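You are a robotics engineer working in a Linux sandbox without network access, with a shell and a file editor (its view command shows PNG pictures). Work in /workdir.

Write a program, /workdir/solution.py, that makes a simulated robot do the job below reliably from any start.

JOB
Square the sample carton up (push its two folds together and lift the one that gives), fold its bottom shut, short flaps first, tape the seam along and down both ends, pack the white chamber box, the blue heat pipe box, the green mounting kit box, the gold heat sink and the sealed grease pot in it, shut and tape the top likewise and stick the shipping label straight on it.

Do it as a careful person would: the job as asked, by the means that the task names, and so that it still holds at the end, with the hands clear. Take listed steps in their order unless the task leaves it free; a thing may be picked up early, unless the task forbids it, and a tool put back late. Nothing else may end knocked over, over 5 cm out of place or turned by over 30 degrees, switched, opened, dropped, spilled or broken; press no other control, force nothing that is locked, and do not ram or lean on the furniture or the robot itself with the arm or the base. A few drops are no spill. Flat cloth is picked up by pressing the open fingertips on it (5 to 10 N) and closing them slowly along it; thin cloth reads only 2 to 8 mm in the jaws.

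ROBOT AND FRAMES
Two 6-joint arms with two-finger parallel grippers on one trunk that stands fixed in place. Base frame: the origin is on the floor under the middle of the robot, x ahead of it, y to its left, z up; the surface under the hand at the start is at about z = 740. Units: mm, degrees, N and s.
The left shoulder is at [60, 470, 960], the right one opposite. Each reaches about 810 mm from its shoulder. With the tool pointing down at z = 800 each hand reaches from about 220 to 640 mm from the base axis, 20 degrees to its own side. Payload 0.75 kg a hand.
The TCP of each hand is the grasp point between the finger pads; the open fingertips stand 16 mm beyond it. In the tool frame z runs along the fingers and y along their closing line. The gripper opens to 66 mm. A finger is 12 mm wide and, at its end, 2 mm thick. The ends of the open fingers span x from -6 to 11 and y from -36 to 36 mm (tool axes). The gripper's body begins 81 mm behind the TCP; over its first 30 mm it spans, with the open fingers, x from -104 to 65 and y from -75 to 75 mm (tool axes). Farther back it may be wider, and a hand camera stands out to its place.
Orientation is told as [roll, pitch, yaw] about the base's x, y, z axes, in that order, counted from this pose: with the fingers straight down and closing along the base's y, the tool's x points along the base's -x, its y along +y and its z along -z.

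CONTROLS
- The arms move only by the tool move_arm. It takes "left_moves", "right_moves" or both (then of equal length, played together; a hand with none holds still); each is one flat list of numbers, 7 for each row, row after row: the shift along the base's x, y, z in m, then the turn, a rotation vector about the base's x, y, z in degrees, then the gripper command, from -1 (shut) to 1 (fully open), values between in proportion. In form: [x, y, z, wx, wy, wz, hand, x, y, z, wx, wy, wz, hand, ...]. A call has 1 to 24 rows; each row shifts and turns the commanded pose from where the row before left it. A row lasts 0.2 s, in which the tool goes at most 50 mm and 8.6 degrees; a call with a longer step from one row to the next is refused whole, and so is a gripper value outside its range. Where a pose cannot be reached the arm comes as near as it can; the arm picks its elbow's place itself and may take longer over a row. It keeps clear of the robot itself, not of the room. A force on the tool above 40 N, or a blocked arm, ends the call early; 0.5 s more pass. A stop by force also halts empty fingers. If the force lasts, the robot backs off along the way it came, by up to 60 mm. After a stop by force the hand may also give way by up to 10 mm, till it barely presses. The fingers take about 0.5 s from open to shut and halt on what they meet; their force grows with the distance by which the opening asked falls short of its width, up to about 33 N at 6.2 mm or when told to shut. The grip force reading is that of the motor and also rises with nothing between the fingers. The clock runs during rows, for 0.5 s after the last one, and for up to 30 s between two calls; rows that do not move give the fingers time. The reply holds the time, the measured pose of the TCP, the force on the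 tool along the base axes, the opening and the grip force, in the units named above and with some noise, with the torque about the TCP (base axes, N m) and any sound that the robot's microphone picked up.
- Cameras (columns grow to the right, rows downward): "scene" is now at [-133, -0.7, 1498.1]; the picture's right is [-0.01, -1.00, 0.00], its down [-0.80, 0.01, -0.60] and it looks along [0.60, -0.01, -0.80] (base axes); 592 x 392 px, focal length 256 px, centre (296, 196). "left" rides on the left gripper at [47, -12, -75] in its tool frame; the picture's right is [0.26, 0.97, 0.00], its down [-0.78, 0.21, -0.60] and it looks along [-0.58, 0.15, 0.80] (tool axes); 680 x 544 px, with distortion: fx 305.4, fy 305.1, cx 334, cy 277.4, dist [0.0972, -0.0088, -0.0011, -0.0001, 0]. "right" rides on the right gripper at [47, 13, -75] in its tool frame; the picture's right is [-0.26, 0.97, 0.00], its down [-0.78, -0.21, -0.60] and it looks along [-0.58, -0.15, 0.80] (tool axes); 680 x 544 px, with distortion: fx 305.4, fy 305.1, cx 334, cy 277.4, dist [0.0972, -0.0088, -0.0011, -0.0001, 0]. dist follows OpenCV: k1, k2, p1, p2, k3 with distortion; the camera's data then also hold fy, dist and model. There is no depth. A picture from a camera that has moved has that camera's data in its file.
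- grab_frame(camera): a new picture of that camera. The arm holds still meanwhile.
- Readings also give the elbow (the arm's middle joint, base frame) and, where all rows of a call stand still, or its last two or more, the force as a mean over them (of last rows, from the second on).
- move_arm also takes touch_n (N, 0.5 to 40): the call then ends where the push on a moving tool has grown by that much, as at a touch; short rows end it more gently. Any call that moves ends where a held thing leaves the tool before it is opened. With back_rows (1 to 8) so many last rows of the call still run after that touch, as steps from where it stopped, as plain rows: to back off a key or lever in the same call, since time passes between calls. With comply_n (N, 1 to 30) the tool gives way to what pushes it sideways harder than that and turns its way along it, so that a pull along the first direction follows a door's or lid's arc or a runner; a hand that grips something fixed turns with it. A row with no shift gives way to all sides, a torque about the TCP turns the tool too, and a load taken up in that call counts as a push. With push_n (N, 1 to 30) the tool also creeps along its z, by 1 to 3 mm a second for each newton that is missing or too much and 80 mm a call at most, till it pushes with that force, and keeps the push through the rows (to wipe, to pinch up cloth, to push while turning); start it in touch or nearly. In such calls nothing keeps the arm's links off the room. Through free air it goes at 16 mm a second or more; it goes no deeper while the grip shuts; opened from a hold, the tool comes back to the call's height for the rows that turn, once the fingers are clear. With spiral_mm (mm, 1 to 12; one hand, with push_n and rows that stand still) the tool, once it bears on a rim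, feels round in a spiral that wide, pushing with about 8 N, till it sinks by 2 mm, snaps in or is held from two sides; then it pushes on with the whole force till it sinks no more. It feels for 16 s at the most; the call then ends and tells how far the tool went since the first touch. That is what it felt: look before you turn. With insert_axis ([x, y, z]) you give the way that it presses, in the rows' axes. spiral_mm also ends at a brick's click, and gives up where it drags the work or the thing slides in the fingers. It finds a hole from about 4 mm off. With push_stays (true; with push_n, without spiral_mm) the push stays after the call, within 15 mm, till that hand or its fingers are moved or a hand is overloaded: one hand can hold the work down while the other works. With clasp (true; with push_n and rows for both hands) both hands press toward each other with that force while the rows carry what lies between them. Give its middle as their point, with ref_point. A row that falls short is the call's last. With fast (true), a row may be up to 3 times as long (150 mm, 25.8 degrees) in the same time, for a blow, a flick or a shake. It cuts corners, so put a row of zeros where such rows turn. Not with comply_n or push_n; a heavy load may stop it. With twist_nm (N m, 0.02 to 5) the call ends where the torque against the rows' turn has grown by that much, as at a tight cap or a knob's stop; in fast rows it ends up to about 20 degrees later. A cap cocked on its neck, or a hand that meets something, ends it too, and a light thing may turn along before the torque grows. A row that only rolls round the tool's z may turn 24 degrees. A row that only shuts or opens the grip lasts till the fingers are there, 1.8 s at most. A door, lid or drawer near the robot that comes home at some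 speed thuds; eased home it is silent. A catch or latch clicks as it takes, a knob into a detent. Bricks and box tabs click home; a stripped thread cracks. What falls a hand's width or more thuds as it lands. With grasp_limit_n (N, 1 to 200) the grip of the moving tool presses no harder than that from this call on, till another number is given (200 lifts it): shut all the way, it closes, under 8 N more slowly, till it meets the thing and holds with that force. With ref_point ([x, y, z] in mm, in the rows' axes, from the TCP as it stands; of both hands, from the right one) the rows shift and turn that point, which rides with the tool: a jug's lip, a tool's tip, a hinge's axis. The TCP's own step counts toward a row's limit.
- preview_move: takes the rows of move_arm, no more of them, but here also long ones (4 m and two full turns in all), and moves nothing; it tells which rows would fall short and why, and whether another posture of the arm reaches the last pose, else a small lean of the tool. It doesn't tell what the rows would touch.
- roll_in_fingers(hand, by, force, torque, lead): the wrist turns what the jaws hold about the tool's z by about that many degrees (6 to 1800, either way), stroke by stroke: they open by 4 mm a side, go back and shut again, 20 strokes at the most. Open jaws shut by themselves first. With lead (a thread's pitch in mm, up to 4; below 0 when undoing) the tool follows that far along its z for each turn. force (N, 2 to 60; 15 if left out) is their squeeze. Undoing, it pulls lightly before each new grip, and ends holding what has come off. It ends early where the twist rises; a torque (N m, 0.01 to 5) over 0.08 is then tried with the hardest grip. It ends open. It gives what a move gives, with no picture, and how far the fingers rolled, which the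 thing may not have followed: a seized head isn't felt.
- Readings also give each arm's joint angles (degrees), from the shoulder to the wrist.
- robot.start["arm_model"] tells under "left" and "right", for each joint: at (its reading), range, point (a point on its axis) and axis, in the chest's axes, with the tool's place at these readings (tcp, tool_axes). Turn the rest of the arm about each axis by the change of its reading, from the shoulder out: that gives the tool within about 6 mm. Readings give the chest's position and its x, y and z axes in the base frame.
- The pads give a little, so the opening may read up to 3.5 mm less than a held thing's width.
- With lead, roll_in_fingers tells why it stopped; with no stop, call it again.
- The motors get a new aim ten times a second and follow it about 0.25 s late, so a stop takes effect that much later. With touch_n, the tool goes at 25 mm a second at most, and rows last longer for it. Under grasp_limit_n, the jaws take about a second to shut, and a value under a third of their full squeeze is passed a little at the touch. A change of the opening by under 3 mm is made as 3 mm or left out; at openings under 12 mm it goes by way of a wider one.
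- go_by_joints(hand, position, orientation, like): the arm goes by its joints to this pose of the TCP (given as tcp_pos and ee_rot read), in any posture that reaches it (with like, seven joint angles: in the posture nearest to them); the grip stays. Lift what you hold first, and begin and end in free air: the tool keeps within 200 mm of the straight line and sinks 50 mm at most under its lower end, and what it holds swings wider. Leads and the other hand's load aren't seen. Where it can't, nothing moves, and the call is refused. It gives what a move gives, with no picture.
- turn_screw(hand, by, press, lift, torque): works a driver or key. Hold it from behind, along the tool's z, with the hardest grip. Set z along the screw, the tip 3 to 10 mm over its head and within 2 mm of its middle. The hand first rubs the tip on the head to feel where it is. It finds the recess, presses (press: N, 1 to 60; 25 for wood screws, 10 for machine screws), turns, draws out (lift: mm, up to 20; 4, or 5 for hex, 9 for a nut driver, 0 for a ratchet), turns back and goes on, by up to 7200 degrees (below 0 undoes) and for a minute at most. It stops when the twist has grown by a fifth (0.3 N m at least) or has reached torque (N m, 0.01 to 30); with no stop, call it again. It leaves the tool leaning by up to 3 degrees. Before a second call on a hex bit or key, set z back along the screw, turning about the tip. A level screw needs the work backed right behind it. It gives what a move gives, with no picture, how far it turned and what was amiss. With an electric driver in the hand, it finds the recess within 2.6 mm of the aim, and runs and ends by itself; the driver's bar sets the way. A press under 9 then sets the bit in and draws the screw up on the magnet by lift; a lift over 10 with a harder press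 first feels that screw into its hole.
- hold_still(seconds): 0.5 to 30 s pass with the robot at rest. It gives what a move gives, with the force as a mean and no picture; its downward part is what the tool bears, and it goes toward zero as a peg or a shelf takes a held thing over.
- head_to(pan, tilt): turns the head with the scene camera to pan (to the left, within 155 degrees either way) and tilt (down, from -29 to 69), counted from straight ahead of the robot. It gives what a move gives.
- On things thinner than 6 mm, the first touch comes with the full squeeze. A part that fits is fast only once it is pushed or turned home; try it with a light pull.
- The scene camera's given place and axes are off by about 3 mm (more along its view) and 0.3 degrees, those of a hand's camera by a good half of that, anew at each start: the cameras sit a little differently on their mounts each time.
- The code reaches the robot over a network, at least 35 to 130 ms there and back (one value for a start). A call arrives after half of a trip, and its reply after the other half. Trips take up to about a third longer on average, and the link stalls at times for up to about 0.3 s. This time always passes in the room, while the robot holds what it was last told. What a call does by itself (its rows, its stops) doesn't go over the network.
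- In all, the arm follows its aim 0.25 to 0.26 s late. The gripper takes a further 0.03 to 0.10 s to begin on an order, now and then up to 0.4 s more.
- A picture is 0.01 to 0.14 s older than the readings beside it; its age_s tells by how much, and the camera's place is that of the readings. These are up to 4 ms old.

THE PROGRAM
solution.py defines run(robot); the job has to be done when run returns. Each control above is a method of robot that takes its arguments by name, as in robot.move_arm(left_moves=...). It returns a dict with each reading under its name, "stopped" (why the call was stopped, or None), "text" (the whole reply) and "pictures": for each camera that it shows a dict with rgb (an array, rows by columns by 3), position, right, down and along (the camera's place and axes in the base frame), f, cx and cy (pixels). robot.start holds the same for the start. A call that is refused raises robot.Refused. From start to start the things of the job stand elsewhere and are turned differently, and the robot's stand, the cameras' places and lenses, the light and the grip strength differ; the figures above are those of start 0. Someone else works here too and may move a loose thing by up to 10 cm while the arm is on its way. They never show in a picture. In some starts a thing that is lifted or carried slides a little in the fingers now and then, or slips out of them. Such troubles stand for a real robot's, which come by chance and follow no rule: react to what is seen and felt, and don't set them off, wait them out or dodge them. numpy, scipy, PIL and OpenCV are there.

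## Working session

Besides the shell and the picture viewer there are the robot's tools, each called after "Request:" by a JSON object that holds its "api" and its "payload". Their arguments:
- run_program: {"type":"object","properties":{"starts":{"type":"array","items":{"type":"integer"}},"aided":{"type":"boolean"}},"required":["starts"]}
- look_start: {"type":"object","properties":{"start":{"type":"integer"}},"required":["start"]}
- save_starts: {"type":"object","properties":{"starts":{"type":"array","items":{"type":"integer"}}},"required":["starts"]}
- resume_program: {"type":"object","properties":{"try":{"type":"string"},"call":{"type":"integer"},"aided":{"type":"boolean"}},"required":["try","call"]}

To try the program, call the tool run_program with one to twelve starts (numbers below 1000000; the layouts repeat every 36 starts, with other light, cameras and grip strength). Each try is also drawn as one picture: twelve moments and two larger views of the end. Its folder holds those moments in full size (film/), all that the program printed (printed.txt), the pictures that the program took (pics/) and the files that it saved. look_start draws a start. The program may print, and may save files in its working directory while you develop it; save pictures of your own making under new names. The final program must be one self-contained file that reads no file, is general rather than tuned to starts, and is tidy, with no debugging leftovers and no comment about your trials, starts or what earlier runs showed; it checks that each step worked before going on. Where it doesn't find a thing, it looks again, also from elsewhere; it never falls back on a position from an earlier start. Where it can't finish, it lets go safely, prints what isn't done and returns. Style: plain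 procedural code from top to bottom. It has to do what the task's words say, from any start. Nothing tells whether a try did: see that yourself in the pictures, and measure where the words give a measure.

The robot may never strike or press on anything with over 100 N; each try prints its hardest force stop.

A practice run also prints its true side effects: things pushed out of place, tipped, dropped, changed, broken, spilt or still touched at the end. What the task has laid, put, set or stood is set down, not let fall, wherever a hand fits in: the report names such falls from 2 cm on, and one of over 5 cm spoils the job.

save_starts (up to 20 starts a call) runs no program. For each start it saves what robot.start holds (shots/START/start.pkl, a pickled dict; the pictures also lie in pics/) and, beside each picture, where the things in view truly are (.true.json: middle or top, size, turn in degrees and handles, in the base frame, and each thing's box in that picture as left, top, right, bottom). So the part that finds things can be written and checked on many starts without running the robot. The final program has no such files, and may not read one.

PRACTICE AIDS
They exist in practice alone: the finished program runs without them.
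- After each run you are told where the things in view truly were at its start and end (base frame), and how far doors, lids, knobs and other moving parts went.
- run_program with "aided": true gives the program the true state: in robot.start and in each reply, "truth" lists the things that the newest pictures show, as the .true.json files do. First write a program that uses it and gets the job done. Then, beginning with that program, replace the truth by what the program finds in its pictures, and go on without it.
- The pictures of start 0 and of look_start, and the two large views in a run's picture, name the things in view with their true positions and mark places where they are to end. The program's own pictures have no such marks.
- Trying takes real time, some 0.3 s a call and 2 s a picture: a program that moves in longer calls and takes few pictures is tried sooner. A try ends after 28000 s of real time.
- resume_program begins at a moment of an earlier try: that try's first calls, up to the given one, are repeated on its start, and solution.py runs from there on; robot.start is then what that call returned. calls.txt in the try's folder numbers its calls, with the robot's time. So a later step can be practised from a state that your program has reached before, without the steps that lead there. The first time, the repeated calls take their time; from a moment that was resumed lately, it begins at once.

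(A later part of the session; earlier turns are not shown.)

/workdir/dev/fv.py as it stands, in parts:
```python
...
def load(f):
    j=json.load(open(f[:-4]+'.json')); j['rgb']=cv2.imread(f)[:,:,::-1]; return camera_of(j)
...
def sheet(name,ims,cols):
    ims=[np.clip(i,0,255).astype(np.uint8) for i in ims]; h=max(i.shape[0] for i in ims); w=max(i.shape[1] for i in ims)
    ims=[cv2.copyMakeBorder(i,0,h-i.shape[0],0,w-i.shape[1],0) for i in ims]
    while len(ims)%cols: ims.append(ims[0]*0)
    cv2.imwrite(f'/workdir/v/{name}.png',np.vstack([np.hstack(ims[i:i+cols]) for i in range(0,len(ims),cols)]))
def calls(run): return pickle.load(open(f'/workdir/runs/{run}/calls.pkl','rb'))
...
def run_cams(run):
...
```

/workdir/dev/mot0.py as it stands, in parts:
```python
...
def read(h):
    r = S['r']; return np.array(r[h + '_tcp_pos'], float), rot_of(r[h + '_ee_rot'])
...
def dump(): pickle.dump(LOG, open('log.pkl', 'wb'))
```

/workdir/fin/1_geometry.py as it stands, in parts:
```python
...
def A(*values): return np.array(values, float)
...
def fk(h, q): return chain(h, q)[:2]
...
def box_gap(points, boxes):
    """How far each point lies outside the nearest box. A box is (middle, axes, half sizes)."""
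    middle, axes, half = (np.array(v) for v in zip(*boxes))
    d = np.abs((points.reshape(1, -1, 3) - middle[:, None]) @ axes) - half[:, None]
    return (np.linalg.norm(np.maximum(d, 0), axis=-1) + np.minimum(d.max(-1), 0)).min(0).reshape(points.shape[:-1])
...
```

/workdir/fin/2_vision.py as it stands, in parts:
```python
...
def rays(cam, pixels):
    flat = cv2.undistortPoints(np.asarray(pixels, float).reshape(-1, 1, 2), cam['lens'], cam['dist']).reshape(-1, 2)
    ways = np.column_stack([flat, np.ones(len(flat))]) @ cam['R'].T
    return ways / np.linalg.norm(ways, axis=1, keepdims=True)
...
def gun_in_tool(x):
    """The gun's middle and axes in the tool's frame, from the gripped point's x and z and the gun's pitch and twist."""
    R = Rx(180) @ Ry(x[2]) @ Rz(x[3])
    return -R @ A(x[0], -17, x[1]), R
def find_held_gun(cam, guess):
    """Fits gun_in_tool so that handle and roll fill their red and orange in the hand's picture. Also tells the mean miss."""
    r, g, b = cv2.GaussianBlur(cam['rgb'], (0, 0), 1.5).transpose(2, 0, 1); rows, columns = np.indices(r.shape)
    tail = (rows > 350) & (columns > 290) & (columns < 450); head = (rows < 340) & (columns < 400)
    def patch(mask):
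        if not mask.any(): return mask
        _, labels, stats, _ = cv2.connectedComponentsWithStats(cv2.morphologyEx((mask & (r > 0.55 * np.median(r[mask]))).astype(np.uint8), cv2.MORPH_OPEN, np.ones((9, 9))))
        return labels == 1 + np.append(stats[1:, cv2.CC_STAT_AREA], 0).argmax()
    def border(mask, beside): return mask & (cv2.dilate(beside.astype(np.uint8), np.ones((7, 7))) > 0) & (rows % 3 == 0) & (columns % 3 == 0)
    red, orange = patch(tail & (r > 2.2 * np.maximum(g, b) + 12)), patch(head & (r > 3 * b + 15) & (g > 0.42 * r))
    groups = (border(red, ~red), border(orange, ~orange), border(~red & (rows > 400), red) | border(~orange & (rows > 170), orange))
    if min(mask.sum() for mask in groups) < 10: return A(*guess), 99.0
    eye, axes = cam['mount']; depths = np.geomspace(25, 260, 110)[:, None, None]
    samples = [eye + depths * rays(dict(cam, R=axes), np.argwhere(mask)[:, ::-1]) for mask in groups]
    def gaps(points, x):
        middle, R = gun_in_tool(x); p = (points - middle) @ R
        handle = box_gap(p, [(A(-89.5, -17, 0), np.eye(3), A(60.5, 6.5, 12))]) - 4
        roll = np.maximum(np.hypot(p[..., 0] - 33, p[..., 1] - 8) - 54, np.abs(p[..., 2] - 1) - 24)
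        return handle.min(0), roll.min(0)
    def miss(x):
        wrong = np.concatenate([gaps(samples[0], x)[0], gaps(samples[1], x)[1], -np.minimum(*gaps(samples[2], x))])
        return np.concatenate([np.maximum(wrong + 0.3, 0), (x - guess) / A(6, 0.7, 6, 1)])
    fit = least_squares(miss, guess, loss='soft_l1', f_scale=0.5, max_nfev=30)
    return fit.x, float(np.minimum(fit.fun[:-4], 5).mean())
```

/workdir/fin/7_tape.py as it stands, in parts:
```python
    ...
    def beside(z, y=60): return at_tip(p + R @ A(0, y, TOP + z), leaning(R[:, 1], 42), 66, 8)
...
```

```bash
cd /workdir; cat > dev/t22b.py <<'E'
exec(open('/workdir/dev/fv.py').read())
def gun_shots(run,o=0):
    C=calls(run); idx=[i for i,c in enumerate(C) if c[0]=='grab_frame']; cams=run_cams(run); out=[]
    for i,cam in zip(idx,cams):
        if C[i][3]['gun held'] is None or cam['name']!='right': continue
        cam['i']=i+1+o; cam['who']=C[i][4]; g=cam['truth'].get('red tape gun'); st=C[i][3]
        if g:
            tp,tR=fk('right',cam['q']+st['offset']['right']); u=tR.T@(A(*g['handles'][0])-g['centre']); cam['u']=u; cam['c']=tR.T@(g['centre']-tp)
            cam['true']=A(np.degrees(np.arcsin(-u[2]/np.linalg.norm(u))),np.degrees(np.arctan2(u[1],-u[0]))-10.8)
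        out.append(cam)
    return out
if __name__=='__main__' and len(sys.argv)>1:
    sh=gun_shots('037_start13',140)
    for c in sh: print(c['i'],c['who'][:30],c['reply']['right_width'],c.get('true'),c.get('c'))
    pickle.dump(sh,open('/tmp/sh.pkl','wb'))
E
python3 dev/t22b.py x | head -50; python3 dev/gl.py 037_start13 150 222 140 | cut -c1-120 | sed -n '1,18p'
```

```text
150 look<measure_gun<take_gun 22.0 [-3.1 -0.9] [ 44.9 -18.3  -5.4]
155 look<roll<up_far_end 22.0 [-2.1 -0.8] [ 54.3 -14.5  -8.3]
157 look<roll<roll_until 22.0 [-1.4 -0.7] [ 53.6 -14.5  -7.5]
159 look<roll<roll_until 22.0 [-2.1 -1.1] [ 54.4 -14.2  -8.2]
161 look<roll<roll_until 22.0 [-2.1 -1.1] [ 54.2 -14.6  -8.5]
163 look<roll<roll_until 22.0 [-2.  -0.5] [ 55.3 -14.8  -7.9]
165 look<roll<roll_until 22.0 [-1.6  0. ] [ 54.2 -15.5  -8.1]
167 look<roll<up_far_end 25.4 [-1.  13.9] [ 51.6 -27.6  -7.6]
170 look<roll<roll_until 25.4 [-0.7 13.3] [ 52.3 -27.4  -7.1]
172 look<roll<roll_until 25.4 [-0.3 13.6] [ 51.8 -27.   -6.8]
174 look<roll<roll_until 25.4 [-0.5 14.1] [ 52.6 -27.5  -6.9]
176 look<roll<roll_until 25.2 [-0.1 13.1] [ 53.  -27.1  -7.1]
178 look<roll<up_far_end 21.8 [-0.1 -0.5] [ 59.4 -12.5  -6. ]
185 look<roll<along_top 23.9 [-3.5  9.3] [ 47.9 -21.3  -7.5]
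188 look<roll<roll_until 23.9 [-3.5  9.3] [ 49.1 -21.4  -8.1]
190 look<roll<roll_until 23.9 [-3.3 10. ] [ 49.1 -21.9  -7.5]
192 look<roll<roll_until 23.9 [-3.4  9.7] [ 48.2 -21.8  -7.8]
194 look<roll<roll_until 22.5 [-6.3 -4.1] [ 54.7  -8.2 -11.7]
196 look<roll<down_near_end 22.7 [-7.  -4.8] [ 53.1  -9.4 -11.9]
198 look<roll<roll_until 22.7 [-6.3 -4.4] [ 53.5  -8.5 -11.5]
200 look<roll<roll_until 22.7 [-6.5 -4.8] [ 53.6  -8.5 -11.4]
202 look<roll<roll_until 22.7 [-6.2 -4.4] [ 53.1  -9.7 -11.3]
204 look<roll<down_near_end 23.9 [ -7.3 -10.5] [ 53.5  -3.8 -12.7]
207 look<roll<down_near_end 24.5 [ -7.1 -11.2] [ 54.3  -2.8 -12.7]
209 look<roll<down_near_end 24.5 [ -7.2 -11.7] [ 54.2  -1.9 -12.2]
211 look<roll<down_near_end 24.8 [ -7.1 -13.1] [ 54.9  -0.8 -12.6]
213 look<roll<down_near_end 25.4 [ -6.7 -14.6] [ 55.5   1.8 -12.3]
215 look<roll<down_near_end 25.7 [ -6.1 -15.2] [ 56.7   2.5 -11.8]
217 look<roll<down_near_end 25.7 [ -6.1 -15.5] [ 56.9   3.5 -12.1]
219 look<roll<down_near_end 25.9 [ -6.9 -15.7] [ 57.4   3.3 -12.1]
249 look<measure_gun<take_gun 22.0 [-4.9 -0.6] [ 42.5 -18.4  -8.5]
254 look<roll<up_far_end 22.0 [-4.1 -0.7] [ 50.5 -14.9 -10.5]
256 look<roll<roll_until 22.0 [-4.2 -0.4] [ 51.2 -15.4 -11.4]
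258 look<roll<roll_until 22.0 [-3.9 -0.8] [ 51.7 -15.3 -10.8]
260 look<roll<roll_until 22.0 [-4.6 -0.9] [ 51.1 -14.2 -10.9]
262 look<roll<roll_until 22.0 [-3.9 -1.1] [ 51.8 -15.  -10.6]
264 look<roll<roll_until 22.0 [-3.5 -0.2] [ 50.7 -15.4 -10.2]
266 look<roll<roll_until 22.1 [-3.6  1. ] [ 50.4 -16.1 -10.1]
268 look<roll<roll_until 22.1 [-3.9  1.4] [ 51.8 -16.7 -10.5]
270 look<roll<up_far_end 25.9 [-1.8 15.4] [ 48.1 -28.1  -9.3]
273 look<roll<roll_until 25.9 [-1.8 15.5] [ 49.1 -28.6  -9. ]
275 look<roll<roll_until 25.9 [-1.7 15.5] [ 49.3 -28.2  -9.4]
277 look<roll<roll_until 25.9 [-1.8 15.3] [ 49.4 -28.4  -8.9]
279 look<roll<roll_until 25.9 [-1.7 15.2] [ 49.1 -27.6  -9. ]
281 look<roll<up_far_end 21.8 [-2.4 -0.3] [ 56.6 -12.   -9.8]
288 look<roll<along_top 24.1 [-2.1 10.3] [ 47.4 -21.7  -7. ]
291 look<roll<roll_until 24.1 [-1.9 10. ] [ 46.6 -21.5  -7. ]
293 look<roll<roll_until 24.1 [-2. 10.] [ 47.4 -22.2  -7.4]
295 look<roll<roll_until 24.1 [-2. 10.] [ 46.9 -21.7  -7.2]
297 look<roll<roll_until 24.1 [-2.2 10.3] [ 47.2 -21.8  -7.4]
153 cmd [162 -5 -20] 122 bel [161 -9 -29] 122 true [162 3 -24] 122 piv 3 y-4 t94 c[-2 -3] T -0.18 22.0 
154 cmd [158 -5 -62] 128 bel [158 -9 -69] 128 true [159 3 -66] 128 piv 3 y-4 t94 c[-2 -3] T -0.17 22.0 
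156 cmd [144 -5 -64] 128 bel [141 -6 -67] 128 true [142 8 -63] 128 piv 4 y-4 t94 c[-2 -3] T -0.21 22.0 
158 cmd [140 -5 -62] 128 bel [138 -7 -65] 128 true [138 4 -61] 128 piv 3 y-4 t94 c[-2 -3] T -0.16 22.0 
160 cmd [136 -5 -60] 128 bel [134 -6 -63] 128 true [134 5 -58] 128 piv 3 y-4 t94 c[-2 -3] T -0.17 22.0 
162 cmd [132 -5 -57] 128 bel [133 -7 -61] 128 true [134 5 -59] 128 piv 3 y-4 t94 c[-2 -3] T -0.26 22.0 
164 cmd [128 -5 -55] 128 bel [131 -7 -59] 127 true [134 5 -58] 127 piv 3 y-5 t94 c[-2 -3] T -0.39 22.0 
166 cmd [97 -5 35] 144 bel [106 -6 25] 141 true [135 5 -15] 127 piv 3 y-7 t93 c[-2 -3] T -0.60 25.4 
169 cmd [97 -5 40] 144 bel [106 -6 30] 141 true [133 6 -8] 127 piv 4 y-7 t93 c[-2 -3] T -0.58 25.4 
171 cmd [97 -5 44] 144 bel [106 -6 33] 141 true [134 7 -6] 127 piv 4 y-7 t93 c[-2 -3] T -0.64 25.4 
173 cmd [97 -5 48] 144 bel [106 -6 39] 141 true [134 7 -1] 126 piv 4 y-7 t93 c[-2 -3] T -0.59 25.4 
175 cmd [97 -5 52] 144 bel [99 -5 50] 143 true [123 10 12] 130 piv 4 y-7 t94 c[-2 -3] T -0.13 25.2  rip
177 cmd [59 -5 1] 100 bel [56 -4 15] 101 true [54 16 13] 101 piv 7 y-33 t97 c[-2 -3] T 0.34 21.8  rip, rip
183 cmd [-134 -5 -26] 43 bel [-49 1 3] 64 true [-32 10 11] 57 piv 4 y7 t93 c[-2 -6] T -0.63 23.0  rip, rip, rip
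184 cmd [-134 -5 -26] 43 bel [-127 -3 -15] 40 true [-107 6 9] 30 piv 2 y2 t90 c[-2 -6] T -0.64 23.9  rip, rip
187 cmd [-139 -5 -26] 43 bel [-132 -3 -14] 40 true [-111 6 9] 30 piv 2 y2 t90 c[-2 -6] T -0.71 23.9 
189 cmd [-143 -5 -26] 43 bel [-137 -2 -15] 40 true [-114 7 10] 30 piv 2 y2 t90 c[-2 -6] T -0.70 23.9 
191 cmd [-147 -5 -26] 43 bel [-139 -2 -15] 40 true [-118 7 10] 30 piv 2 y2 t90 c[-2 -6] T -0.70 23.9 
```

```bash
cd /workdir; cat > dev/t23.py <<'E'
exec(open('/workdir/dev/fv.py').read())
sh={c['i']:c for c in pickle.load(open('/tmp/sh.pkl','rb'))}
sheet('a',[cv2.resize(sh[i]['rgb'][:,:,::-1],None,fx=0.55,fy=0.55) for i in (155,176,178,188,198,204)],3)
E
python3 dev/t23.py
```

```text
(no output)
```

View /workdir/v/a.png

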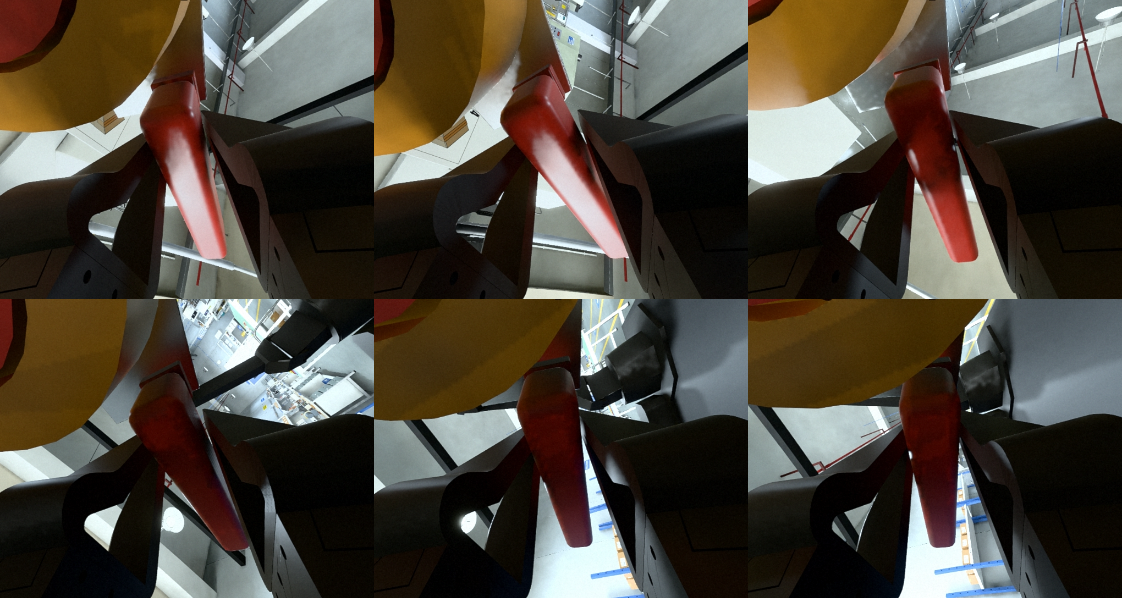

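```bash
cd /workdir; cat > dev/g1.py <<'E'
def find_held_gun(cam, guess, spread):
    """Fits gun_in_tool so that handle and roll fill their red and orange in the hand's picture. Also tells the mean miss."""
    r, g, b = cv2.GaussianBlur(cam['rgb'], (0, 0), 1.5).transpose(2, 0, 1); rows, columns = np.indices(r.shape)
    tail = (rows > 330) & (columns > 290) & (columns < 490); head = (rows < 340) & (columns < 400)
    def patch(mask):
        if not mask.any(): return mask
        _, labels, stats, _ = cv2.connectedComponentsWithStats(cv2.morphologyEx((mask & (r > 0.5 * np.median(r[mask]))).astype(np.uint8), cv2.MORPH_OPEN, np.ones((9, 9))))
        return labels == 1 + np.append(stats[1:, cv2.CC_STAT_AREA], 0).argmax()
    def border(mask, beside): return mask & (cv2.dilate(beside.astype(np.uint8), np.ones((7, 7))) > 0) & (rows % 3 == 0) & (columns % 3 == 0)
    red, orange = patch(tail & (0.92 * r - g - abs(g - b) > 10)), patch(head & (r > 3 * b + 15) & (g > 0.42 * r))
    lit = cv2.erode(g + b, np.ones((3, 3))) > 70
    groups = (border(red, ~red), border(orange, ~orange) & (rows > ROWS), border(~red & (rows > 380), red) & lit | border(~orange & (rows > 170), orange))
    if min(mask.sum() for mask in groups) < 10: return A(*guess), 99.0
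    cam['dbg'] = groups
    eye, axes = cam['mount']; depths = np.geomspace(25, 260, 110)[:, None, None]
    samples = [eye + depths * rays(dict(cam, R=axes), np.argwhere(mask)[:, ::-1]) for mask in groups]
    def gaps(points, x):
        middle, R = gun_in_tool(x); p = (points - middle) @ R
        handle = box_gap(p, [(A(-89.5, -17, 0), np.eye(3), A(60.5, 6.5, 12))]) - 4
        roll = np.maximum(np.hypot(p[..., 0] - 33, p[..., 1] - 8) - 54, np.abs(p[..., 2] - 1) - 24)
        return handle.min(0), roll.min(0)
    def miss(x):
        wrong = np.concatenate([gaps(samples[0], x)[0], gaps(samples[1], x)[1], -np.minimum(*gaps(samples[2], x))])
        return np.concatenate([np.maximum(wrong + 0.3, 0), (x - guess) / spread])
    fit = least_squares(miss, guess, loss='soft_l1', f_scale=0.5, max_nfev=30)
    return fit.x, float(np.minimum(fit.fun[:-4], 5).mean())
E
cat > dev/t24.py <<'E'
exec(open('/workdir/dev/t22b.py').read().split('if __name__')[0])
exec(open('/workdir/dev/g1.py').read()); ROWS=int(sys.argv[1])
if not os.path.exists('/tmp/m.pkl'):
    pickle.dump([dict(c,run=r) for r in sorted(os.listdir('runs')) if r[:3] in('036','034') for c in gun_shots(r)],open('/tmp/m.pkl','wb'))
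if 'm' in sys.argv[2]:
  for c in pickle.load(open('/tmp/m.pkl','rb')):
    x,m=find_held_gun(c,A(-52,-6,-4,0),A(6,0.7,6,1)); print(c['run'][2:],c['i'],x,round(m,2),'true',c['true'],'d',(x[2:]-c['true']*A(1,-1)))
if 's' in sys.argv[2]:
  for c in pickle.load(open('/tmp/sh.pkl','rb')):
    if c['i'] not in (150,155,167,176,178,188,194,198,204,211,249,254,270,279,281,291) and c['i']<296: continue
    t=time.time()
    if 'measure' in c['who']: x0,m=find_held_gun(c,A(-52,-6,-4,0),A(6,0.7,6,1)); x=x0
    else: x,m=find_held_gun(c,x0,A(0.3,0.1,6,10))
    print(c['i'],x,round(m,2),'true',c['true'],'d',(x[2:]-c['true']*A(1,-1)),round(time.time()-t,1))
E
python3 dev/t24.py 0 ms
```

```text
4_start0 159 [-56.1 -11.3  -8.1  -1.6] 0.38 true [-6.6 -0.7] d [-1.6 -2.3]
4_start1 205 [-53.1  -6.7   0.2  -0.6] 0.07 true [ 1.6 -0.5] d [-1.4 -1.1]
4_start13 147 [-55.4  -5.7  -5.7  -0.7] 0.17 true [-4.9 -1.2] d [-0.8 -1.9]
4_start13 220 [-52.3  -5.9  -6.   -0.4] 0.29 true [-5.6 -0.9] d [-0.4 -1.3]
4_start22 175 [-54.   -7.1   0.6   0.1] 0.08 true [ 1.2 -0.8] d [-0.7 -0.7]
4_start22 349 [-53.3  -6.5   1.4   0.2] 0.07 true [ 1.5 -0.9] d [-0.1 -0.7]
4_start26 159 [-53.3  -7.   -6.6  -0.9] 0.34 true [-5.5 -0.4] d [-1.1 -1.3]
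4_start26 352 [-53.5  -7.2  -7.5  -1.3] 0.4 true [-6.3 -0.6] d [-1.2 -1.9]
4_start9 188 [-50.4 -11.1  -1.    0.4] 0.32 true [-7.2 -2. ] d [ 6.2 -1.5]
4_start9 386 [-51.3 -10.1   0.2   2.4] 0.29 true [-6.9 -0.4] d [7.1 2. ]
6_start0 182 [-57.8 -11.7  -7.8  -0.8] 0.2 true [-6.7 -0.3] d [-1.1 -1.1]
6_start0 367 [-58.3 -10.7  -8.3  -0.9] 0.19 true [-6.9 -0.2] d [-1.5 -1.1]
6_start0 440 [-58.1 -11.3  -7.8  -1.3] 0.19 true [-5.5 -0.8] d [-2.4 -2.1]
6_start1 211 [-54.   -7.9  -1.6  -0.6] 0.1 true [ 0.2 -0.5] d [-1.8 -1.1]
6_start1 274 [-51.1  -6.   -6.1  -0.6] 0.37 true [-5.9 -0.2] d [-0.2 -0.8]
6_start10 177 [-54.1  -6.4  -5.4   1. ] 0.19 true [-6.4 -0. ] d [1. 1.]
6_start10 350 [-52.6  -5.7  -3.3   0.6] 0.12 true [-3.6 -0.7] d [ 0.3 -0.1]
6_start10 407 [-52.8  -6.4  -5.4   0.6] 0.27 true [-6.2  0.1] d [0.7 0.8]
6_start12 193 [-47.8 -13.8   1.9 -10.7] 0.86 true [-13.4  -0.1] d [ 15.3 -10.8]
6_start12 263 [-51.4  -8.2   4.8   1.2] 0.07 true [ 1.8 -1.2] d [3.  0.1]
6_start13 150 [-54.7  -4.4  -5.   -0.3] 0.17 true [-4.6 -1.1] d [-0.5 -1.4]
6_start13 215 [-51.3  -5.9  -6.4  -1. ] 0.42 true [-6.2 -1. ] d [-0.2 -2.1]
6_start14 205 [-56.5 -10.2  -7.8  -0.9] 0.22 true [-6.8 -1.2] d [-1.  -2.1]
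6_start14 269 [-57.4 -11.4  -7.3  -1.2] 0.19 true [-5.5 -0.4] d [-1.8 -1.6]
6_start14 440 [-57.4 -11.1  -7.3  -1.1] 0.19 true [-5.9 -0.6] d [-1.4 -1.7]
6_start17 199 [-53.7  -6.   -2.8   0.1] 0.09 true [-1.2  0. ] d [-1.6  0.1]
6_start17 375 [-57.1 -10.7  -7.8  -0.6] 0.22 true [-5.9 -0.4] d [-1.9 -1. ]
6_start20 161 [-55.2 -13.   -0.3  -1.5] 0.17 true [ 1.5 -1.4] d [-1.7 -3. ]
6_start20 338 [-51.7  -9.2  -5.4  -0.4] 0.4 true [-4.9 -0.3] d [-0.6 -0.7]
6_start20 402 [-56.5 -11.9  -4.9  -1.6] 0.21 true [-3.  -1.4] d [-1.9 -3. ]
6_start27 160 [-57.6 -10.6  -6.5  -2.6] 0.18 true [-3.8 -1.3] d [-2.7 -3.9]
6_start31 158 [-62.1 -14.2  -8.4  -1.4] 0.19 true [-6.8 -0.8] d [-1.6 -2.2]
6_start31 339 [-61.7 -17.2  -3.   -1.9] 0.16 true [ 0.1 -1.3] d [-3.1 -3.3]
6_start31 401 [-59.6 -13.7  -7.4  -0.7] 0.15 true [-5.7 -0.2] d [-1.7 -0.9]
6_start7 191 [-55.6  -8.1  -6.9  -0.8] 0.2 true [-5.5  0.2] d [-1.4 -0.6]
6_start7 358 [-56.7  -8.9  -7.3  -1.1] 0.21 true [-5.3 -0.7] d [-2.  -1.8]
150 [-54.9  -4.3  -3.4  -0.3] 0.14 true [-3.1 -0.9] d [-0.3 -1.2] 0.5
155 [-54.6  -4.7  -2.   -0.8] 0.35 true [-2.1 -0.8] d [ 0.1 -1.6] 0.7
167 [-57.9  -7.8  -3.5   9.3] 0.55 true [-1.  13.9] d [-2.5 23.3] 0.6
176 [-61.5  -4.4  -8.7   9.6] 0.37 true [-0.1 13.1] d [-8.6 22.7] 0.5
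178 [-60.5  -4.3   0.8   0.1] 0.05 true [-0.1 -0.5] d [ 0.9 -0.4] 0.3
188 [-58.   -4.3  -3.4  10. ] 0.11 true [-3.5  9.3] d [ 0.1 19.3] 0.5
194 [-58.1  -3.1  -5.5  -4.1] 0.14 true [-6.3 -4.1] d [ 0.8 -8.2] 0.8
198 [-58.7  -3.2  -6.4  -4.4] 0.15 true [-6.3 -4.4] d [-0.1 -8.8] 0.5
204 [-58.6  -4.3  -7.3 -10.3] 0.28 true [ -7.3 -10.5] d [ -0.1 -20.8] 0.7
211 [-58.9  -4.3  -6.6 -13.3] 0.19 true [ -7.1 -13.1] d [  0.5 -26.4] 0.7
249 [-53.4  -5.6  -5.6  -0.5] 0.21 true [-4.9 -0.6] d [-0.7 -1.1] 0.6
254 [-53.   -5.9  -4.6  -1.4] 0.33 true [-4.1 -0.7] d [-0.5 -2.1] 0.7
270 [-62.2  -4.9 -14.7  10.1] 0.53 true [-1.8 15.4] d [-12.9  25.5] 0.6
279 [-58.1   3.7  -8.2  19.7] 0.34 true [-1.7 15.2] d [-6.5 34.8] 0.7
281 [-58.5  -5.5  -1.4   0.2] 0.12 true [-2.4 -0.3] d [ 1. -0.] 0.4
291 [-56.6  -5.1  -2.   10.4] 0.12 true [-1.9 10. ] d [-0.1 20.4] 0.8
297 [-56.8  -4.7  -1.9  10. ] 0.39 true [-2.2 10.3] d [ 0.3 20.3] 0.7
299 [-58.3  -5.   -2.3  -5.1] 0.18 true [-2.8 -5.5] d [  0.5 -10.6] 0.7
301 [-57.9  -3.8  -2.4  -4.8] 0.14 true [-2.7 -5.6] d [  0.2 -10.4] 0.5
303 [-58.1  -4.9  -2.8  -5.1] 0.1 true [-3.1 -5.4] d [  0.3 -10.5] 0.8
305 [-58.8  -5.5  -3.4  -5.4] 0.13 true [-3.1 -5.4] d [ -0.3 -10.8] 0.7
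307 [-58.3  -5.1  -3.   -5.2] 0.11 true [-2.8 -5.6] d [ -0.1 -10.8] 0.8
309 [-57.3  -3.8  -2.6  -5.2] 0.17 true [-3.3 -5.9] d [  0.6 -11.1] 0.4
311 [-58.2  -5.4  -5.2 -11.8] 0.3 true [ -5.6 -12.2] d [  0.3 -24. ] 0.4
314 [-57.3  -4.5  -4.7 -12.7] 0.22 true [ -5.3 -13.2] d [  0.6 -25.9] 0.5
316 [-57.8  -5.3  -4.3 -12.5] 0.26 true [ -5.4 -13.1] d [  1.2 -25.7] 0.5
```

```bash
cd /workdir; cat > dev/t25.py <<'E'
exec(open('/workdir/dev/t22b.py').read().split('if __name__')[0])
exec(open('/workdir/dev/g1.py').read()); ROWS=0
sh={c['i']:c for c in pickle.load(open('/tmp/sh.pkl','rb'))}; m={(c['run'],c['i']):c for c in pickle.load(open('/tmp/m.pkl','rb'))}
ims=[]
for c in (sh[176],sh[270],m['034_start9',188],m['036_start12',193]):
    find_held_gun(c,A(-52,-6,-4,0),A(6,0.7,6,1)); im=np.ascontiguousarray(c['rgb'][:,:,::-1]).astype(np.uint8)
    for g,col in zip(c['dbg'],((0,255,0),(255,255,0),(255,0,255))):
        for y,x in np.argwhere(g): cv2.circle(im,(int(x),int(y)),1,col,-1)
    ims.append(im[:,:520])
sheet('a',ims,2)
E
python3 dev/t25.py
```

```text
(no output)
```

View /workdir/v/a.png

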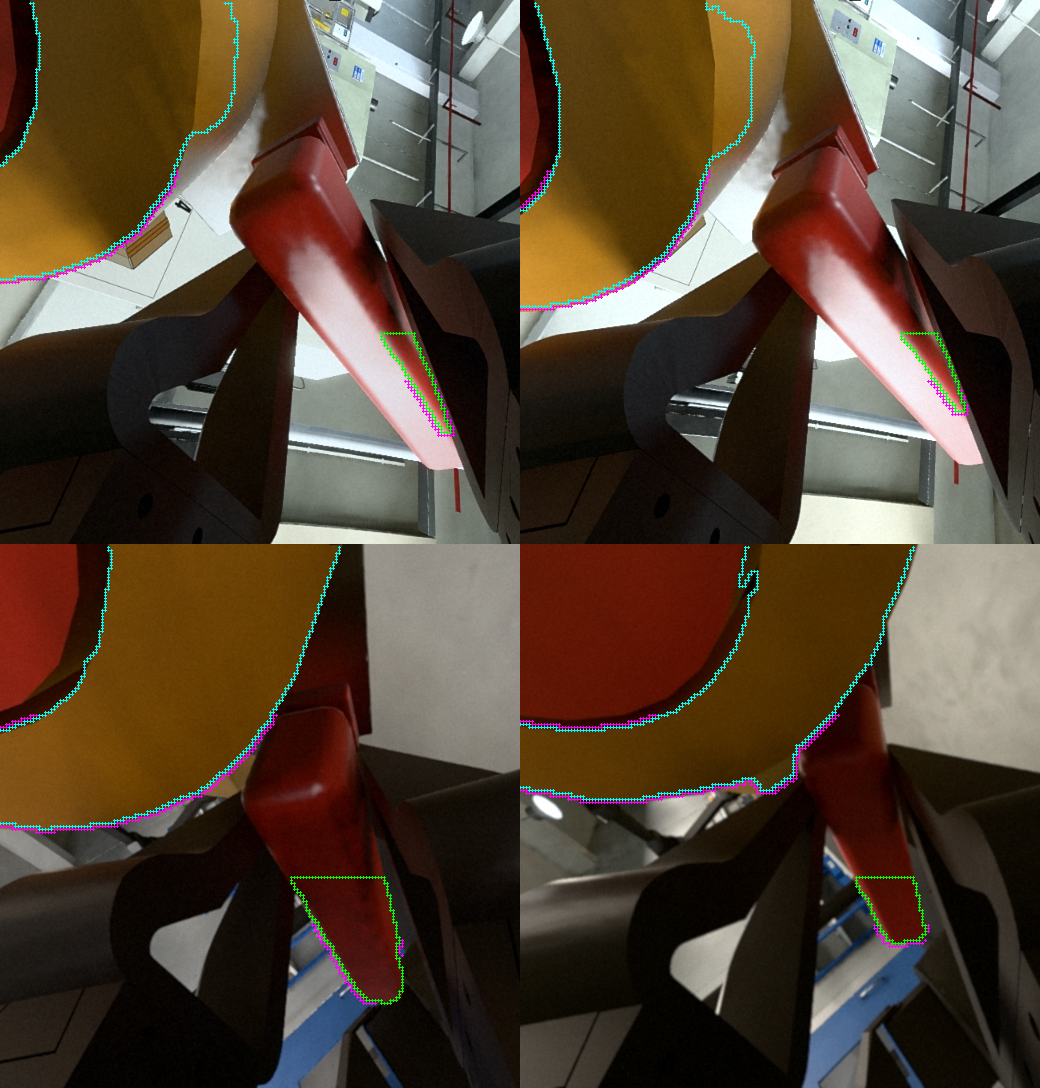

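```bash
cd /workdir; python3 - <<'E'
s=open('dev/g1.py').read()
s=s.replace("""patch(tail & (0.92 * r - g - abs(g - b) > 10))""","patch(tail & (r - g - abs(g - b) > 14))")
s=s.replace("""    lit = cv2.erode(g + b, np.ones((3, 3))) > 70
    groups = (border(red, ~red), border(orange, ~orange) & (rows > ROWS), border(~red & (rows > 380), red) & lit | border(~orange & (rows > 170), orange))
""","""    left, below = np.cumsum(red, axis=1) == 0, np.cumsum(orange[::-1], axis=0)[::-1] == 0
    groups = (border(red, ~red), border(orange, ~orange), border(left & (rows > 380), red) | border(below & (rows > 170), orange))
""")
open('dev/g1.py','w').write(s)
s=open('dev/t24.py').read().replace("c['true']*A(1,-1)","c['true']").replace("A(0.3,0.1,6,10)","A(*eval(sys.argv[3]))")
open('dev/t24.py','w').write(s)
E
python3 dev/t24.py 0 ms '1,0.3,6,10' | awk '{print}' | cut -c1-90
```

```text
4_start0 159 [-55.5 -11.2  -7.7  -1. ] 0.19 true [-6.6 -0.7] d [-1.1 -0.3]
4_start1 205 [-53.1  -6.9   0.3  -0.5] 0.06 true [ 1.6 -0.5] d [-1.4  0.1]
4_start13 147 [-55.4  -6.   -5.4  -0.3] 0.16 true [-4.9 -1.2] d [-0.5  0.9]
4_start13 220 [-51.8  -6.   -5.3   0.1] 0.19 true [-5.6 -0.9] d [0.3 1. ]
4_start22 175 [-54.   -7.1   0.6   0.1] 0.08 true [ 1.2 -0.8] d [-0.6  0.9]
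4_start22 349 [-53.2  -6.4   1.5   0.3] 0.07 true [ 1.5 -0.9] d [-0.   1.2]
4_start26 159 [-52.9  -7.1  -6.   -0.3] 0.27 true [-5.5 -0.4] d [-0.5  0.2]
4_start26 352 [-51.4  -6.8  -5.1   0.1] 0.23 true [-6.3 -0.6] d [1.1 0.6]
4_start9 188 [-49.  -11.6   1.3   2.1] 0.2 true [-7.2 -2. ] d [8.4 4.1]
4_start9 386 [-50.1 -10.4   2.1   3.6] 0.22 true [-6.9 -0.4] d [9. 4.]
6_start0 182 [-50.5 -11.6   1.3   2.9] 0.18 true [-6.7 -0.3] d [8.  3.2]
6_start0 367 [-50.9 -10.6   1.1   2.9] 0.2 true [-6.9 -0.2] d [8.  3.1]
6_start0 440 [-50.4 -11.7   2.4   3.2] 0.19 true [-5.5 -0.8] d [7.8 4. ]
6_start1 211 [-53.9  -7.9  -1.3  -0.4] 0.09 true [ 0.2 -0.5] d [-1.5  0.1]
6_start1 274 [-50.7  -6.1  -5.8  -0.3] 0.18 true [-5.9 -0.2] d [ 0.2 -0.1]
6_start10 177 [-54.1  -6.7  -5.2   1.3] 0.18 true [-6.4 -0. ] d [1.2 1.3]
6_start10 350 [-52.5  -5.9  -3.1   0.7] 0.13 true [-3.6 -0.7] d [0.5 1.4]
6_start10 407 [-52.8  -6.8  -5.3   1. ] 0.22 true [-6.2  0.1] d [0.9 0.9]
6_start12 193 [-39.9 -15.2  12.5  -7.2] 0.5 true [-13.4  -0.1] d [25.9 -7.1]
6_start12 263 [-52.7  -8.1   2.5   0.5] 0.1 true [ 1.8 -1.2] d [0.7 1.7]
6_start13 150 [-54.6  -4.6  -4.8   0.1] 0.15 true [-4.6 -1.1] d [-0.2  1.2]
6_start13 215 [-50.   -6.7  -3.9   0.3] 0.2 true [-6.2 -1. ] d [2.2 1.3]
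6_start14 205 [-51.6  -9.6  -1.8   1.6] 0.2 true [-6.8 -1.2] d [5.  2.8]
6_start14 269 [-57.1 -11.4  -7.   -0.8] 0.18 true [-5.5 -0.4] d [-1.5 -0.5]
6_start14 440 [-50.9 -11.5   1.6   2.8] 0.2 true [-5.9 -0.6] d [7.5 3.4]
6_start17 199 [-53.4  -6.   -2.3   0.3] 0.09 true [-1.2  0. ] d [-1.1  0.3]
6_start17 375 [-50.1 -10.5   1.1   3.1] 0.19 true [-5.9 -0.4] d [7.  3.6]
6_start20 161 [-53.9 -13.4   1.8  -0.7] 0.19 true [ 1.5 -1.4] d [0.4 0.7]
6_start20 338 [-51.3  -9.4  -5.    0.1] 0.18 true [-4.9 -0.3] d [-0.1  0.4]
6_start20 402 [-56.6 -12.3  -4.8  -1.3] 0.2 true [-3.  -1.4] d [-1.8  0.1]
6_start27 160 [-52.4 -11.2   0.8   0.9] 0.2 true [-3.8 -1.3] d [4.7 2.2]
6_start31 158 [-54.4 -14.2   1.5   3.6] 0.22 true [-6.8 -0.8] d [8.4 4.4]
6_start31 339 [-61.7 -17.4  -3.   -1.7] 0.15 true [ 0.1 -1.3] d [-3.  -0.4]
6_start31 401 [-53.  -13.5   1.2   3.3] 0.18 true [-5.7 -0.2] d [6.9 3.5]
6_start7 191 [-55.3  -8.2  -6.4  -0.4] 0.18 true [-5.5  0.2] d [-0.9 -0.6]
6_start7 358 [-51.1  -9.    0.5   2. ] 0.22 true [-5.3 -0.7] d [5.8 2.7]
150 [-54.7  -4.7  -2.9   0. ] 0.12 true [-3.1 -0.9] d [0.2 0.9] 0.3
155 [-55.8  -7.   -2.7  -1.2] 0.14 true [-2.1 -0.8] d [-0.6 -0.4] 0.9
167 [-57.8  -5.7  -0.9  14.5] 0.3 true [-1.  13.9] d [0.2 0.5] 0.7
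176 [-58.2  -5.1   0.5  15.1] 0.39 true [-0.1 13.1] d [0.6 1.9] 0.7
178 [-60.5  -4.7   1.    0.3] 0.04 true [-0.1 -0.5] d [1.1 0.8] 0.5
188 [-57.7  -3.5  -2.7  10.7] 0.07 true [-3.5  9.3] d [0.8 1.4] 0.5
194 [-57.8  -2.7  -5.2  -3.8] 0.1 true [-6.3 -4.1] d [1.1 0.3] 0.6
198 [-57.9  -2.2  -5.7  -4. ] 0.1 true [-6.3 -4.4] d [0.6 0.4] 0.6
204 [-57.6  -3.3  -6.6  -9.8] 0.24 true [ -7.3 -10.5] d [0.6 0.7] 0.7
211 [-57.5  -2.8  -5.6 -12.6] 0.12 true [ -7.1 -13.1] d [1.5 0.5] 0.5
249 [-52.8  -5.5  -4.7  -0. ] 0.19 true [-4.9 -0.6] d [0.2 0.6] 0.6
254 [-53.5  -7.1  -4.7  -1.9] 0.23 true [-4.1 -0.7] d [-0.7 -1.2] 1.1
270 [-51.2 -27.2   4.6   3.6] 0.93 true [-1.8 15.4] d [  6.4 -11.7] 0.8
279 [-55.9  -5.4  -1.9  16.4] 0.35 true [-1.7 15.2] d [-0.1  1.3] 0.7
281 [-58.2  -5.4  -0.9   0.4] 0.12 true [-2.4 -0.3] d [1.4 0.7] 0.5
291 [-56.5  -4.9  -1.6  10.7] 0.06 true [-1.9 10. ] d [0.3 0.7] 0.6
297 [-56.6  -4.7  -1.4  11. ] 0.05 true [-2.2 10.3] d [0.8 0.7] 1.0
299 [-57.4  -3.8  -1.4  -4.5] 0.15 true [-2.8 -5.5] d [1.4 1.1] 0.6
301 [-57.4  -3.1  -2.   -4.7] 0.12 true [-2.7 -5.6] d [0.7 0.9] 0.8
303 [-57.6  -4.3  -2.4  -4.9] 0.06 true [-3.1 -5.4] d [0.7 0.6] 0.6
305 [-57.7  -4.3  -2.2  -4.8] 0.06 true [-3.1 -5.4] d [0.9 0.7] 0.6
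307 [-57.5  -4.1  -2.2  -4.8] 0.06 true [-2.8 -5.6] d [0.7 0.9] 0.6
309 [-56.9  -3.4  -2.3  -5. ] 0.13 true [-3.3 -5.9] d [1.  0.9] 0.7
311 [-57.1  -4.   -4.6 -11.4] 0.28 true [ -5.6 -12.2] d [1.  0.8] 0.5
314 [-57.   -4.3  -4.4 -12.4] 0.21 true [ -5.3 -13.2] d [0.9 0.9] 0.5
316 [-56.8  -3.9  -3.6 -12.3] 0.24 true [ -5.4 -13.1] d [1.8 0.9] 0.6
```

```bash
cd /workdir; python3 - <<'E'
s=open('dev/g1.py').read()
s=s.replace("""        return np.concatenate([np.maximum(wrong + 0.3, 0), (x - guess) / spread])
    fit = least_squares(miss, guess, loss='soft_l1', f_scale=0.5, max_nfev=30)
    return fit.x, float(np.minimum(fit.fun[:-4], 5).mean())""","""        wrong = np.maximum(wrong + 0.3, 0)
        return np.concatenate([wrong / (1 + wrong ** 2 * 4) ** 0.25, (x - guess) / spread])
    fit = min((least_squares(miss, guess + A(0, 0, pitch, 0), max_nfev=30) for pitch in (3, -8)), key=lambda fit: fit.cost)
    return fit.x, float(fit.fun[:-4].mean())""")
open('dev/g1.py','w').write(s)
s=open('dev/t24.py').read().replace("A(6,0.7,6,1)","A(8,4,10,0.2)").replace("find_held_gun(c,x0,","find_held_gun(c,A(*x0[:3],10*np.round(c['true'][1]/15)),")
open('dev/t24.py','w').write(s)
E
python3 dev/t24.py 0 m > /tmp/m.txt & python3 dev/t24.py 0 s '2,0.5,6,10' > /tmp/s.txt; wait; awk '{print}' /tmp/m.txt /tmp/s.txt | sed 's/true \[[^]]*\]//' | paste - - | cut -c1-170
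```

```text
4_start0 159 [-53.8 -11.4  -5.5  -0. ] 0.13  d [1.  0.7]	4_start1 205 [-52.7  -6.4   0.8  -0.2] 0.06  d [-0.9  0.4]
4_start13 147 [-56.3  -7.1  -5.9  -0.1] 0.12  d [-1.  1.]	4_start13 220 [-52.5  -6.5  -5.9  -0. ] 0.14  d [-0.4  0.9]
4_start22 175 [-54.2  -7.4   0.4   0. ] 0.07  d [-0.8  0.8]	4_start22 349 [-53.2  -6.5   1.4   0.1] 0.06  d [-0.1  1.1]
4_start26 159 [-53.2  -8.2  -5.8  -0. ] 0.16  d [-0.3  0.4]	4_start26 352 [-51.8  -7.5  -5.2   0. ] 0.15  d [1.1 0.6]
4_start9 188 [-52.9 -12.3  -3.5   0.1] 0.13  d [3.7 2. ]	4_start9 386 [-58.  -10.9  -8.   -0.2] 0.14  d [-1.1  0.3]
6_start0 182 [-56.8 -12.   -6.6  -0.1] 0.12  d [0.1 0.2]	6_start0 367 [-58.4 -11.4  -8.1  -0.2] 0.13  d [-1.3  0. ]
6_start0 440 [-56.8 -11.7  -6.2  -0.1] 0.13  d [-0.7  0.7]	6_start1 211 [-54.4  -8.6  -1.6  -0.2] 0.07  d [-1.8  0.3]
6_start1 274 [-50.8  -6.1  -5.7  -0.1] 0.12  d [0.2 0.1]	6_start10 177 [-55.5  -8.1  -6.5   0.4] 0.13  d [-0.   0.4]
6_start10 350 [-52.5  -5.8  -3.2   0.4] 0.1  d [0.4 1. ]	6_start10 407 [-53.4  -7.3  -5.9   0.3] 0.15  d [0.2 0.1]
6_start12 193 [-43.1   1.7   2.3  -0.2] 0.24  d [15.7 -0.1]	6_start12 263 [-52.7  -8.2   2.4   0.3] 0.09  d [0.6 1.4]
6_start13 150 [-55.6  -5.7  -5.5  -0. ] 0.12  d [-1.   1.1]	6_start13 215 [-50.5  -7.2  -4.4   0.1] 0.13  d [1.7 1.1]
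6_start14 205 [-55.9 -10.6  -6.9  -0.1] 0.12  d [-0.   1.1]	6_start14 269 [-58.3 -12.8  -7.5  -0.3] 0.12  d [-2.   0.1]
6_start14 440 [-58.1 -12.5  -7.3  -0.2] 0.12  d [-1.4  0.3]	6_start17 199 [-53.4  -6.   -2.4   0.1] 0.08  d [-1.2  0.1]
6_start17 375 [-56.6 -10.8  -7.2  -0. ] 0.13  d [-1.3  0.4]	6_start20 161 [-52.9 -13.3   3.2  -0.1] 0.12  d [1.7 1.3]
6_start20 338 [-51.3  -9.4  -5.    0.1] 0.12  d [-0.1  0.4]	6_start20 402 [-57.  -14.1  -4.6  -0.4] 0.14  d [-1.6  1. ]
6_start27 160 [-58.7 -13.5  -6.5  -0.5] 0.14  d [-2.7  0.8]	6_start31 158 [-61.7 -15.1  -7.7  -0.2] 0.13  d [-0.8  0.6]
6_start31 339 [-59.9 -17.9  -0.4  -0.2] 0.11  d [-0.5  1.2]	6_start31 401 [-59.9 -14.1  -7.4  -0.2] 0.11  d [-1.8 -0. ]
6_start7 191 [-56.9 -10.1  -7.2  -0.2] 0.12  d [-1.8 -0.4]	6_start7 358 [-56.3  -9.4  -6.5  -0.2] 0.15  d [-1.1  0.5]
150 [-54.4  -4.3  -2.6   0. ] 0.1  d [0.5 0.9] 1.7	155 [-54.5  -5.3  -1.8  -1.1] 0.13  d [ 0.2 -0.3] 1.5
167 [-57.2  -4.9  -0.2  14.6] 0.16  d [0.8 0.6] 1.3	176 [-57.8  -4.7   0.3  14.3] 0.19  d [0.5 1.1] 1.3
178 [-60.2  -4.2   1.3   0.3] 0.03  d [1.4 0.7] 0.8	188 [-57.8  -3.7  -2.7  10.7] 0.06  d [0.7 1.4] 1.1
194 [-58.3  -3.6  -5.6  -4. ] 0.09  d [0.8 0.1] 1.9	198 [-58.9  -3.7  -6.4  -4.3] 0.1  d [-0.1  0.1] 1.6
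204 [-57.3  -3.1  -6.3 -10. ] 0.16  d [0.9 0.6] 1.5	211 [-58.   -3.6  -5.7 -12.7] 0.1  d [1.3 0.5] 1.4
249 [-52.7  -5.6  -4.4   0. ] 0.14  d [0.5 0.6] 1.8	254 [-53.3  -6.8  -4.7  -2. ] 0.15  d [-0.7 -1.3] 1.9
270 [-55.6  -5.7  -1.8  16.5] 0.15  d [-0.   1.2] 1.5	279 [-55.7  -5.5  -1.8  16.2] 0.17  d [-0.1  1.1] 1.5
281 [-58.2  -5.4  -0.9   0.5] 0.07  d [1.4 0.8] 1.1	291 [-56.5  -5.   -1.6  10.7] 0.05  d [0.3 0.7] 1.2
297 [-56.7  -5.   -1.6  11. ] 0.05  d [0.6 0.7] 1.7	299 [-57.8  -4.5  -1.7  -4.6] 0.1  d [1.1 0.9] 1.2
301 [-57.8  -4.   -2.3  -4.9] 0.11  d [0.4 0.7] 1.4	303 [-57.8  -4.7  -2.5  -4.9] 0.07  d [0.6 0.5] 1.3
305 [-57.7  -4.7  -2.1  -4.8] 0.07  d [1.  0.7] 1.5	307 [-58.3  -5.2  -2.8  -5.1] 0.07  d [0.  0.6] 1.4
309 [-57.4  -4.2  -2.6  -5.2] 0.13  d [0.6 0.7] 1.4	311 [-57.6  -4.9  -4.7 -11.6] 0.19  d [0.8 0.6] 1.4
314 [-57.7  -5.2  -4.8 -12.7] 0.17  d [0.6 0.5] 1.4	316 [-57.7  -5.1  -4.1 -12.5] 0.2  d [1.3 0.7] 1.4
```

```bash
cd /workdir; cat > dev/t26.py <<'E'
exec(open('/workdir/dev/t22b.py').read().split('if __name__')[0])
exec(open('/workdir/dev/g1.py').read())
m={(c['run'],c['i']):c for c in pickle.load(open('/tmp/m.pkl','rb'))}
c=m['036_start12',193]; print(c['c'],c['true'],m['036_start12',263]['c'],m['036_start12',263]['true'])
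for g in ((-52,-6,-14,0),(-52,-6,-22,0),(-46,0,-12,0)): print(find_held_gun(c,A(*g),A(8,4,10,0.2)))
E
python3 dev/t26.py; python3 dev/gl.py 036_start12 194 200 | cut -c1-120; grep -n "gun" runs/036_start12/log.txt | head -4
```

```text
[ 45.9 -19.7   1.3] [-13.4  -0.1] [ 49.4 -19.7  -3.9] [ 1.8 -1.2]
(array([-43.7,   0.6,   1.8,  -0.3]), 0.2662198477381354)
(array([-51.1,   5.9, -14.3,   0. ]), 0.3066775007010839)
(array([-48.4,   9.2, -12.7,   0. ]), 0.2333908947991691)
196 cmd [162 -5 -20] 122 bel [160 -6 -28] 122 true [183 -40 -47] 114 piv -18 y40 t73 c[3 0] T -0.16 21.6 
197 cmd [158 -5 -62] 128 bel [159 -10 -69] 128 true [178 -44 -90] 120 piv -18 y34 t74 c[3 0] T -0.07 21.6 
198 cmd [144 -5 -64] 128 bel [141 -7 -68] 128 true [162 -41 -89] 120 piv -18 y34 t74 c[3 0] T -0.15 21.6 
199 cmd [140 -5 -62] 128 bel [137 -7 -66] 128 true [159 -41 -88] 120 piv -18 y34 t74 c[3 0] T -0.10 21.6 
200 cmd [136 -5 -60] 128 bel [134 -7 -64] 128 true [152 -40 -84] 121 piv -18 y34 t74 c[3 0] T -0.15 21.6 
4:56 seek gun 6 [420 -529 11] 0.73 err [1 2 1]
52:188 see gun 1 [422 -536 10] 0.36 err [3 -5 0]
56:258 see gun 1 [421 -531 9] 0.37 err [4 -5 0]
59:284 TEXT heard: snap travel<put_gun<let_go
```

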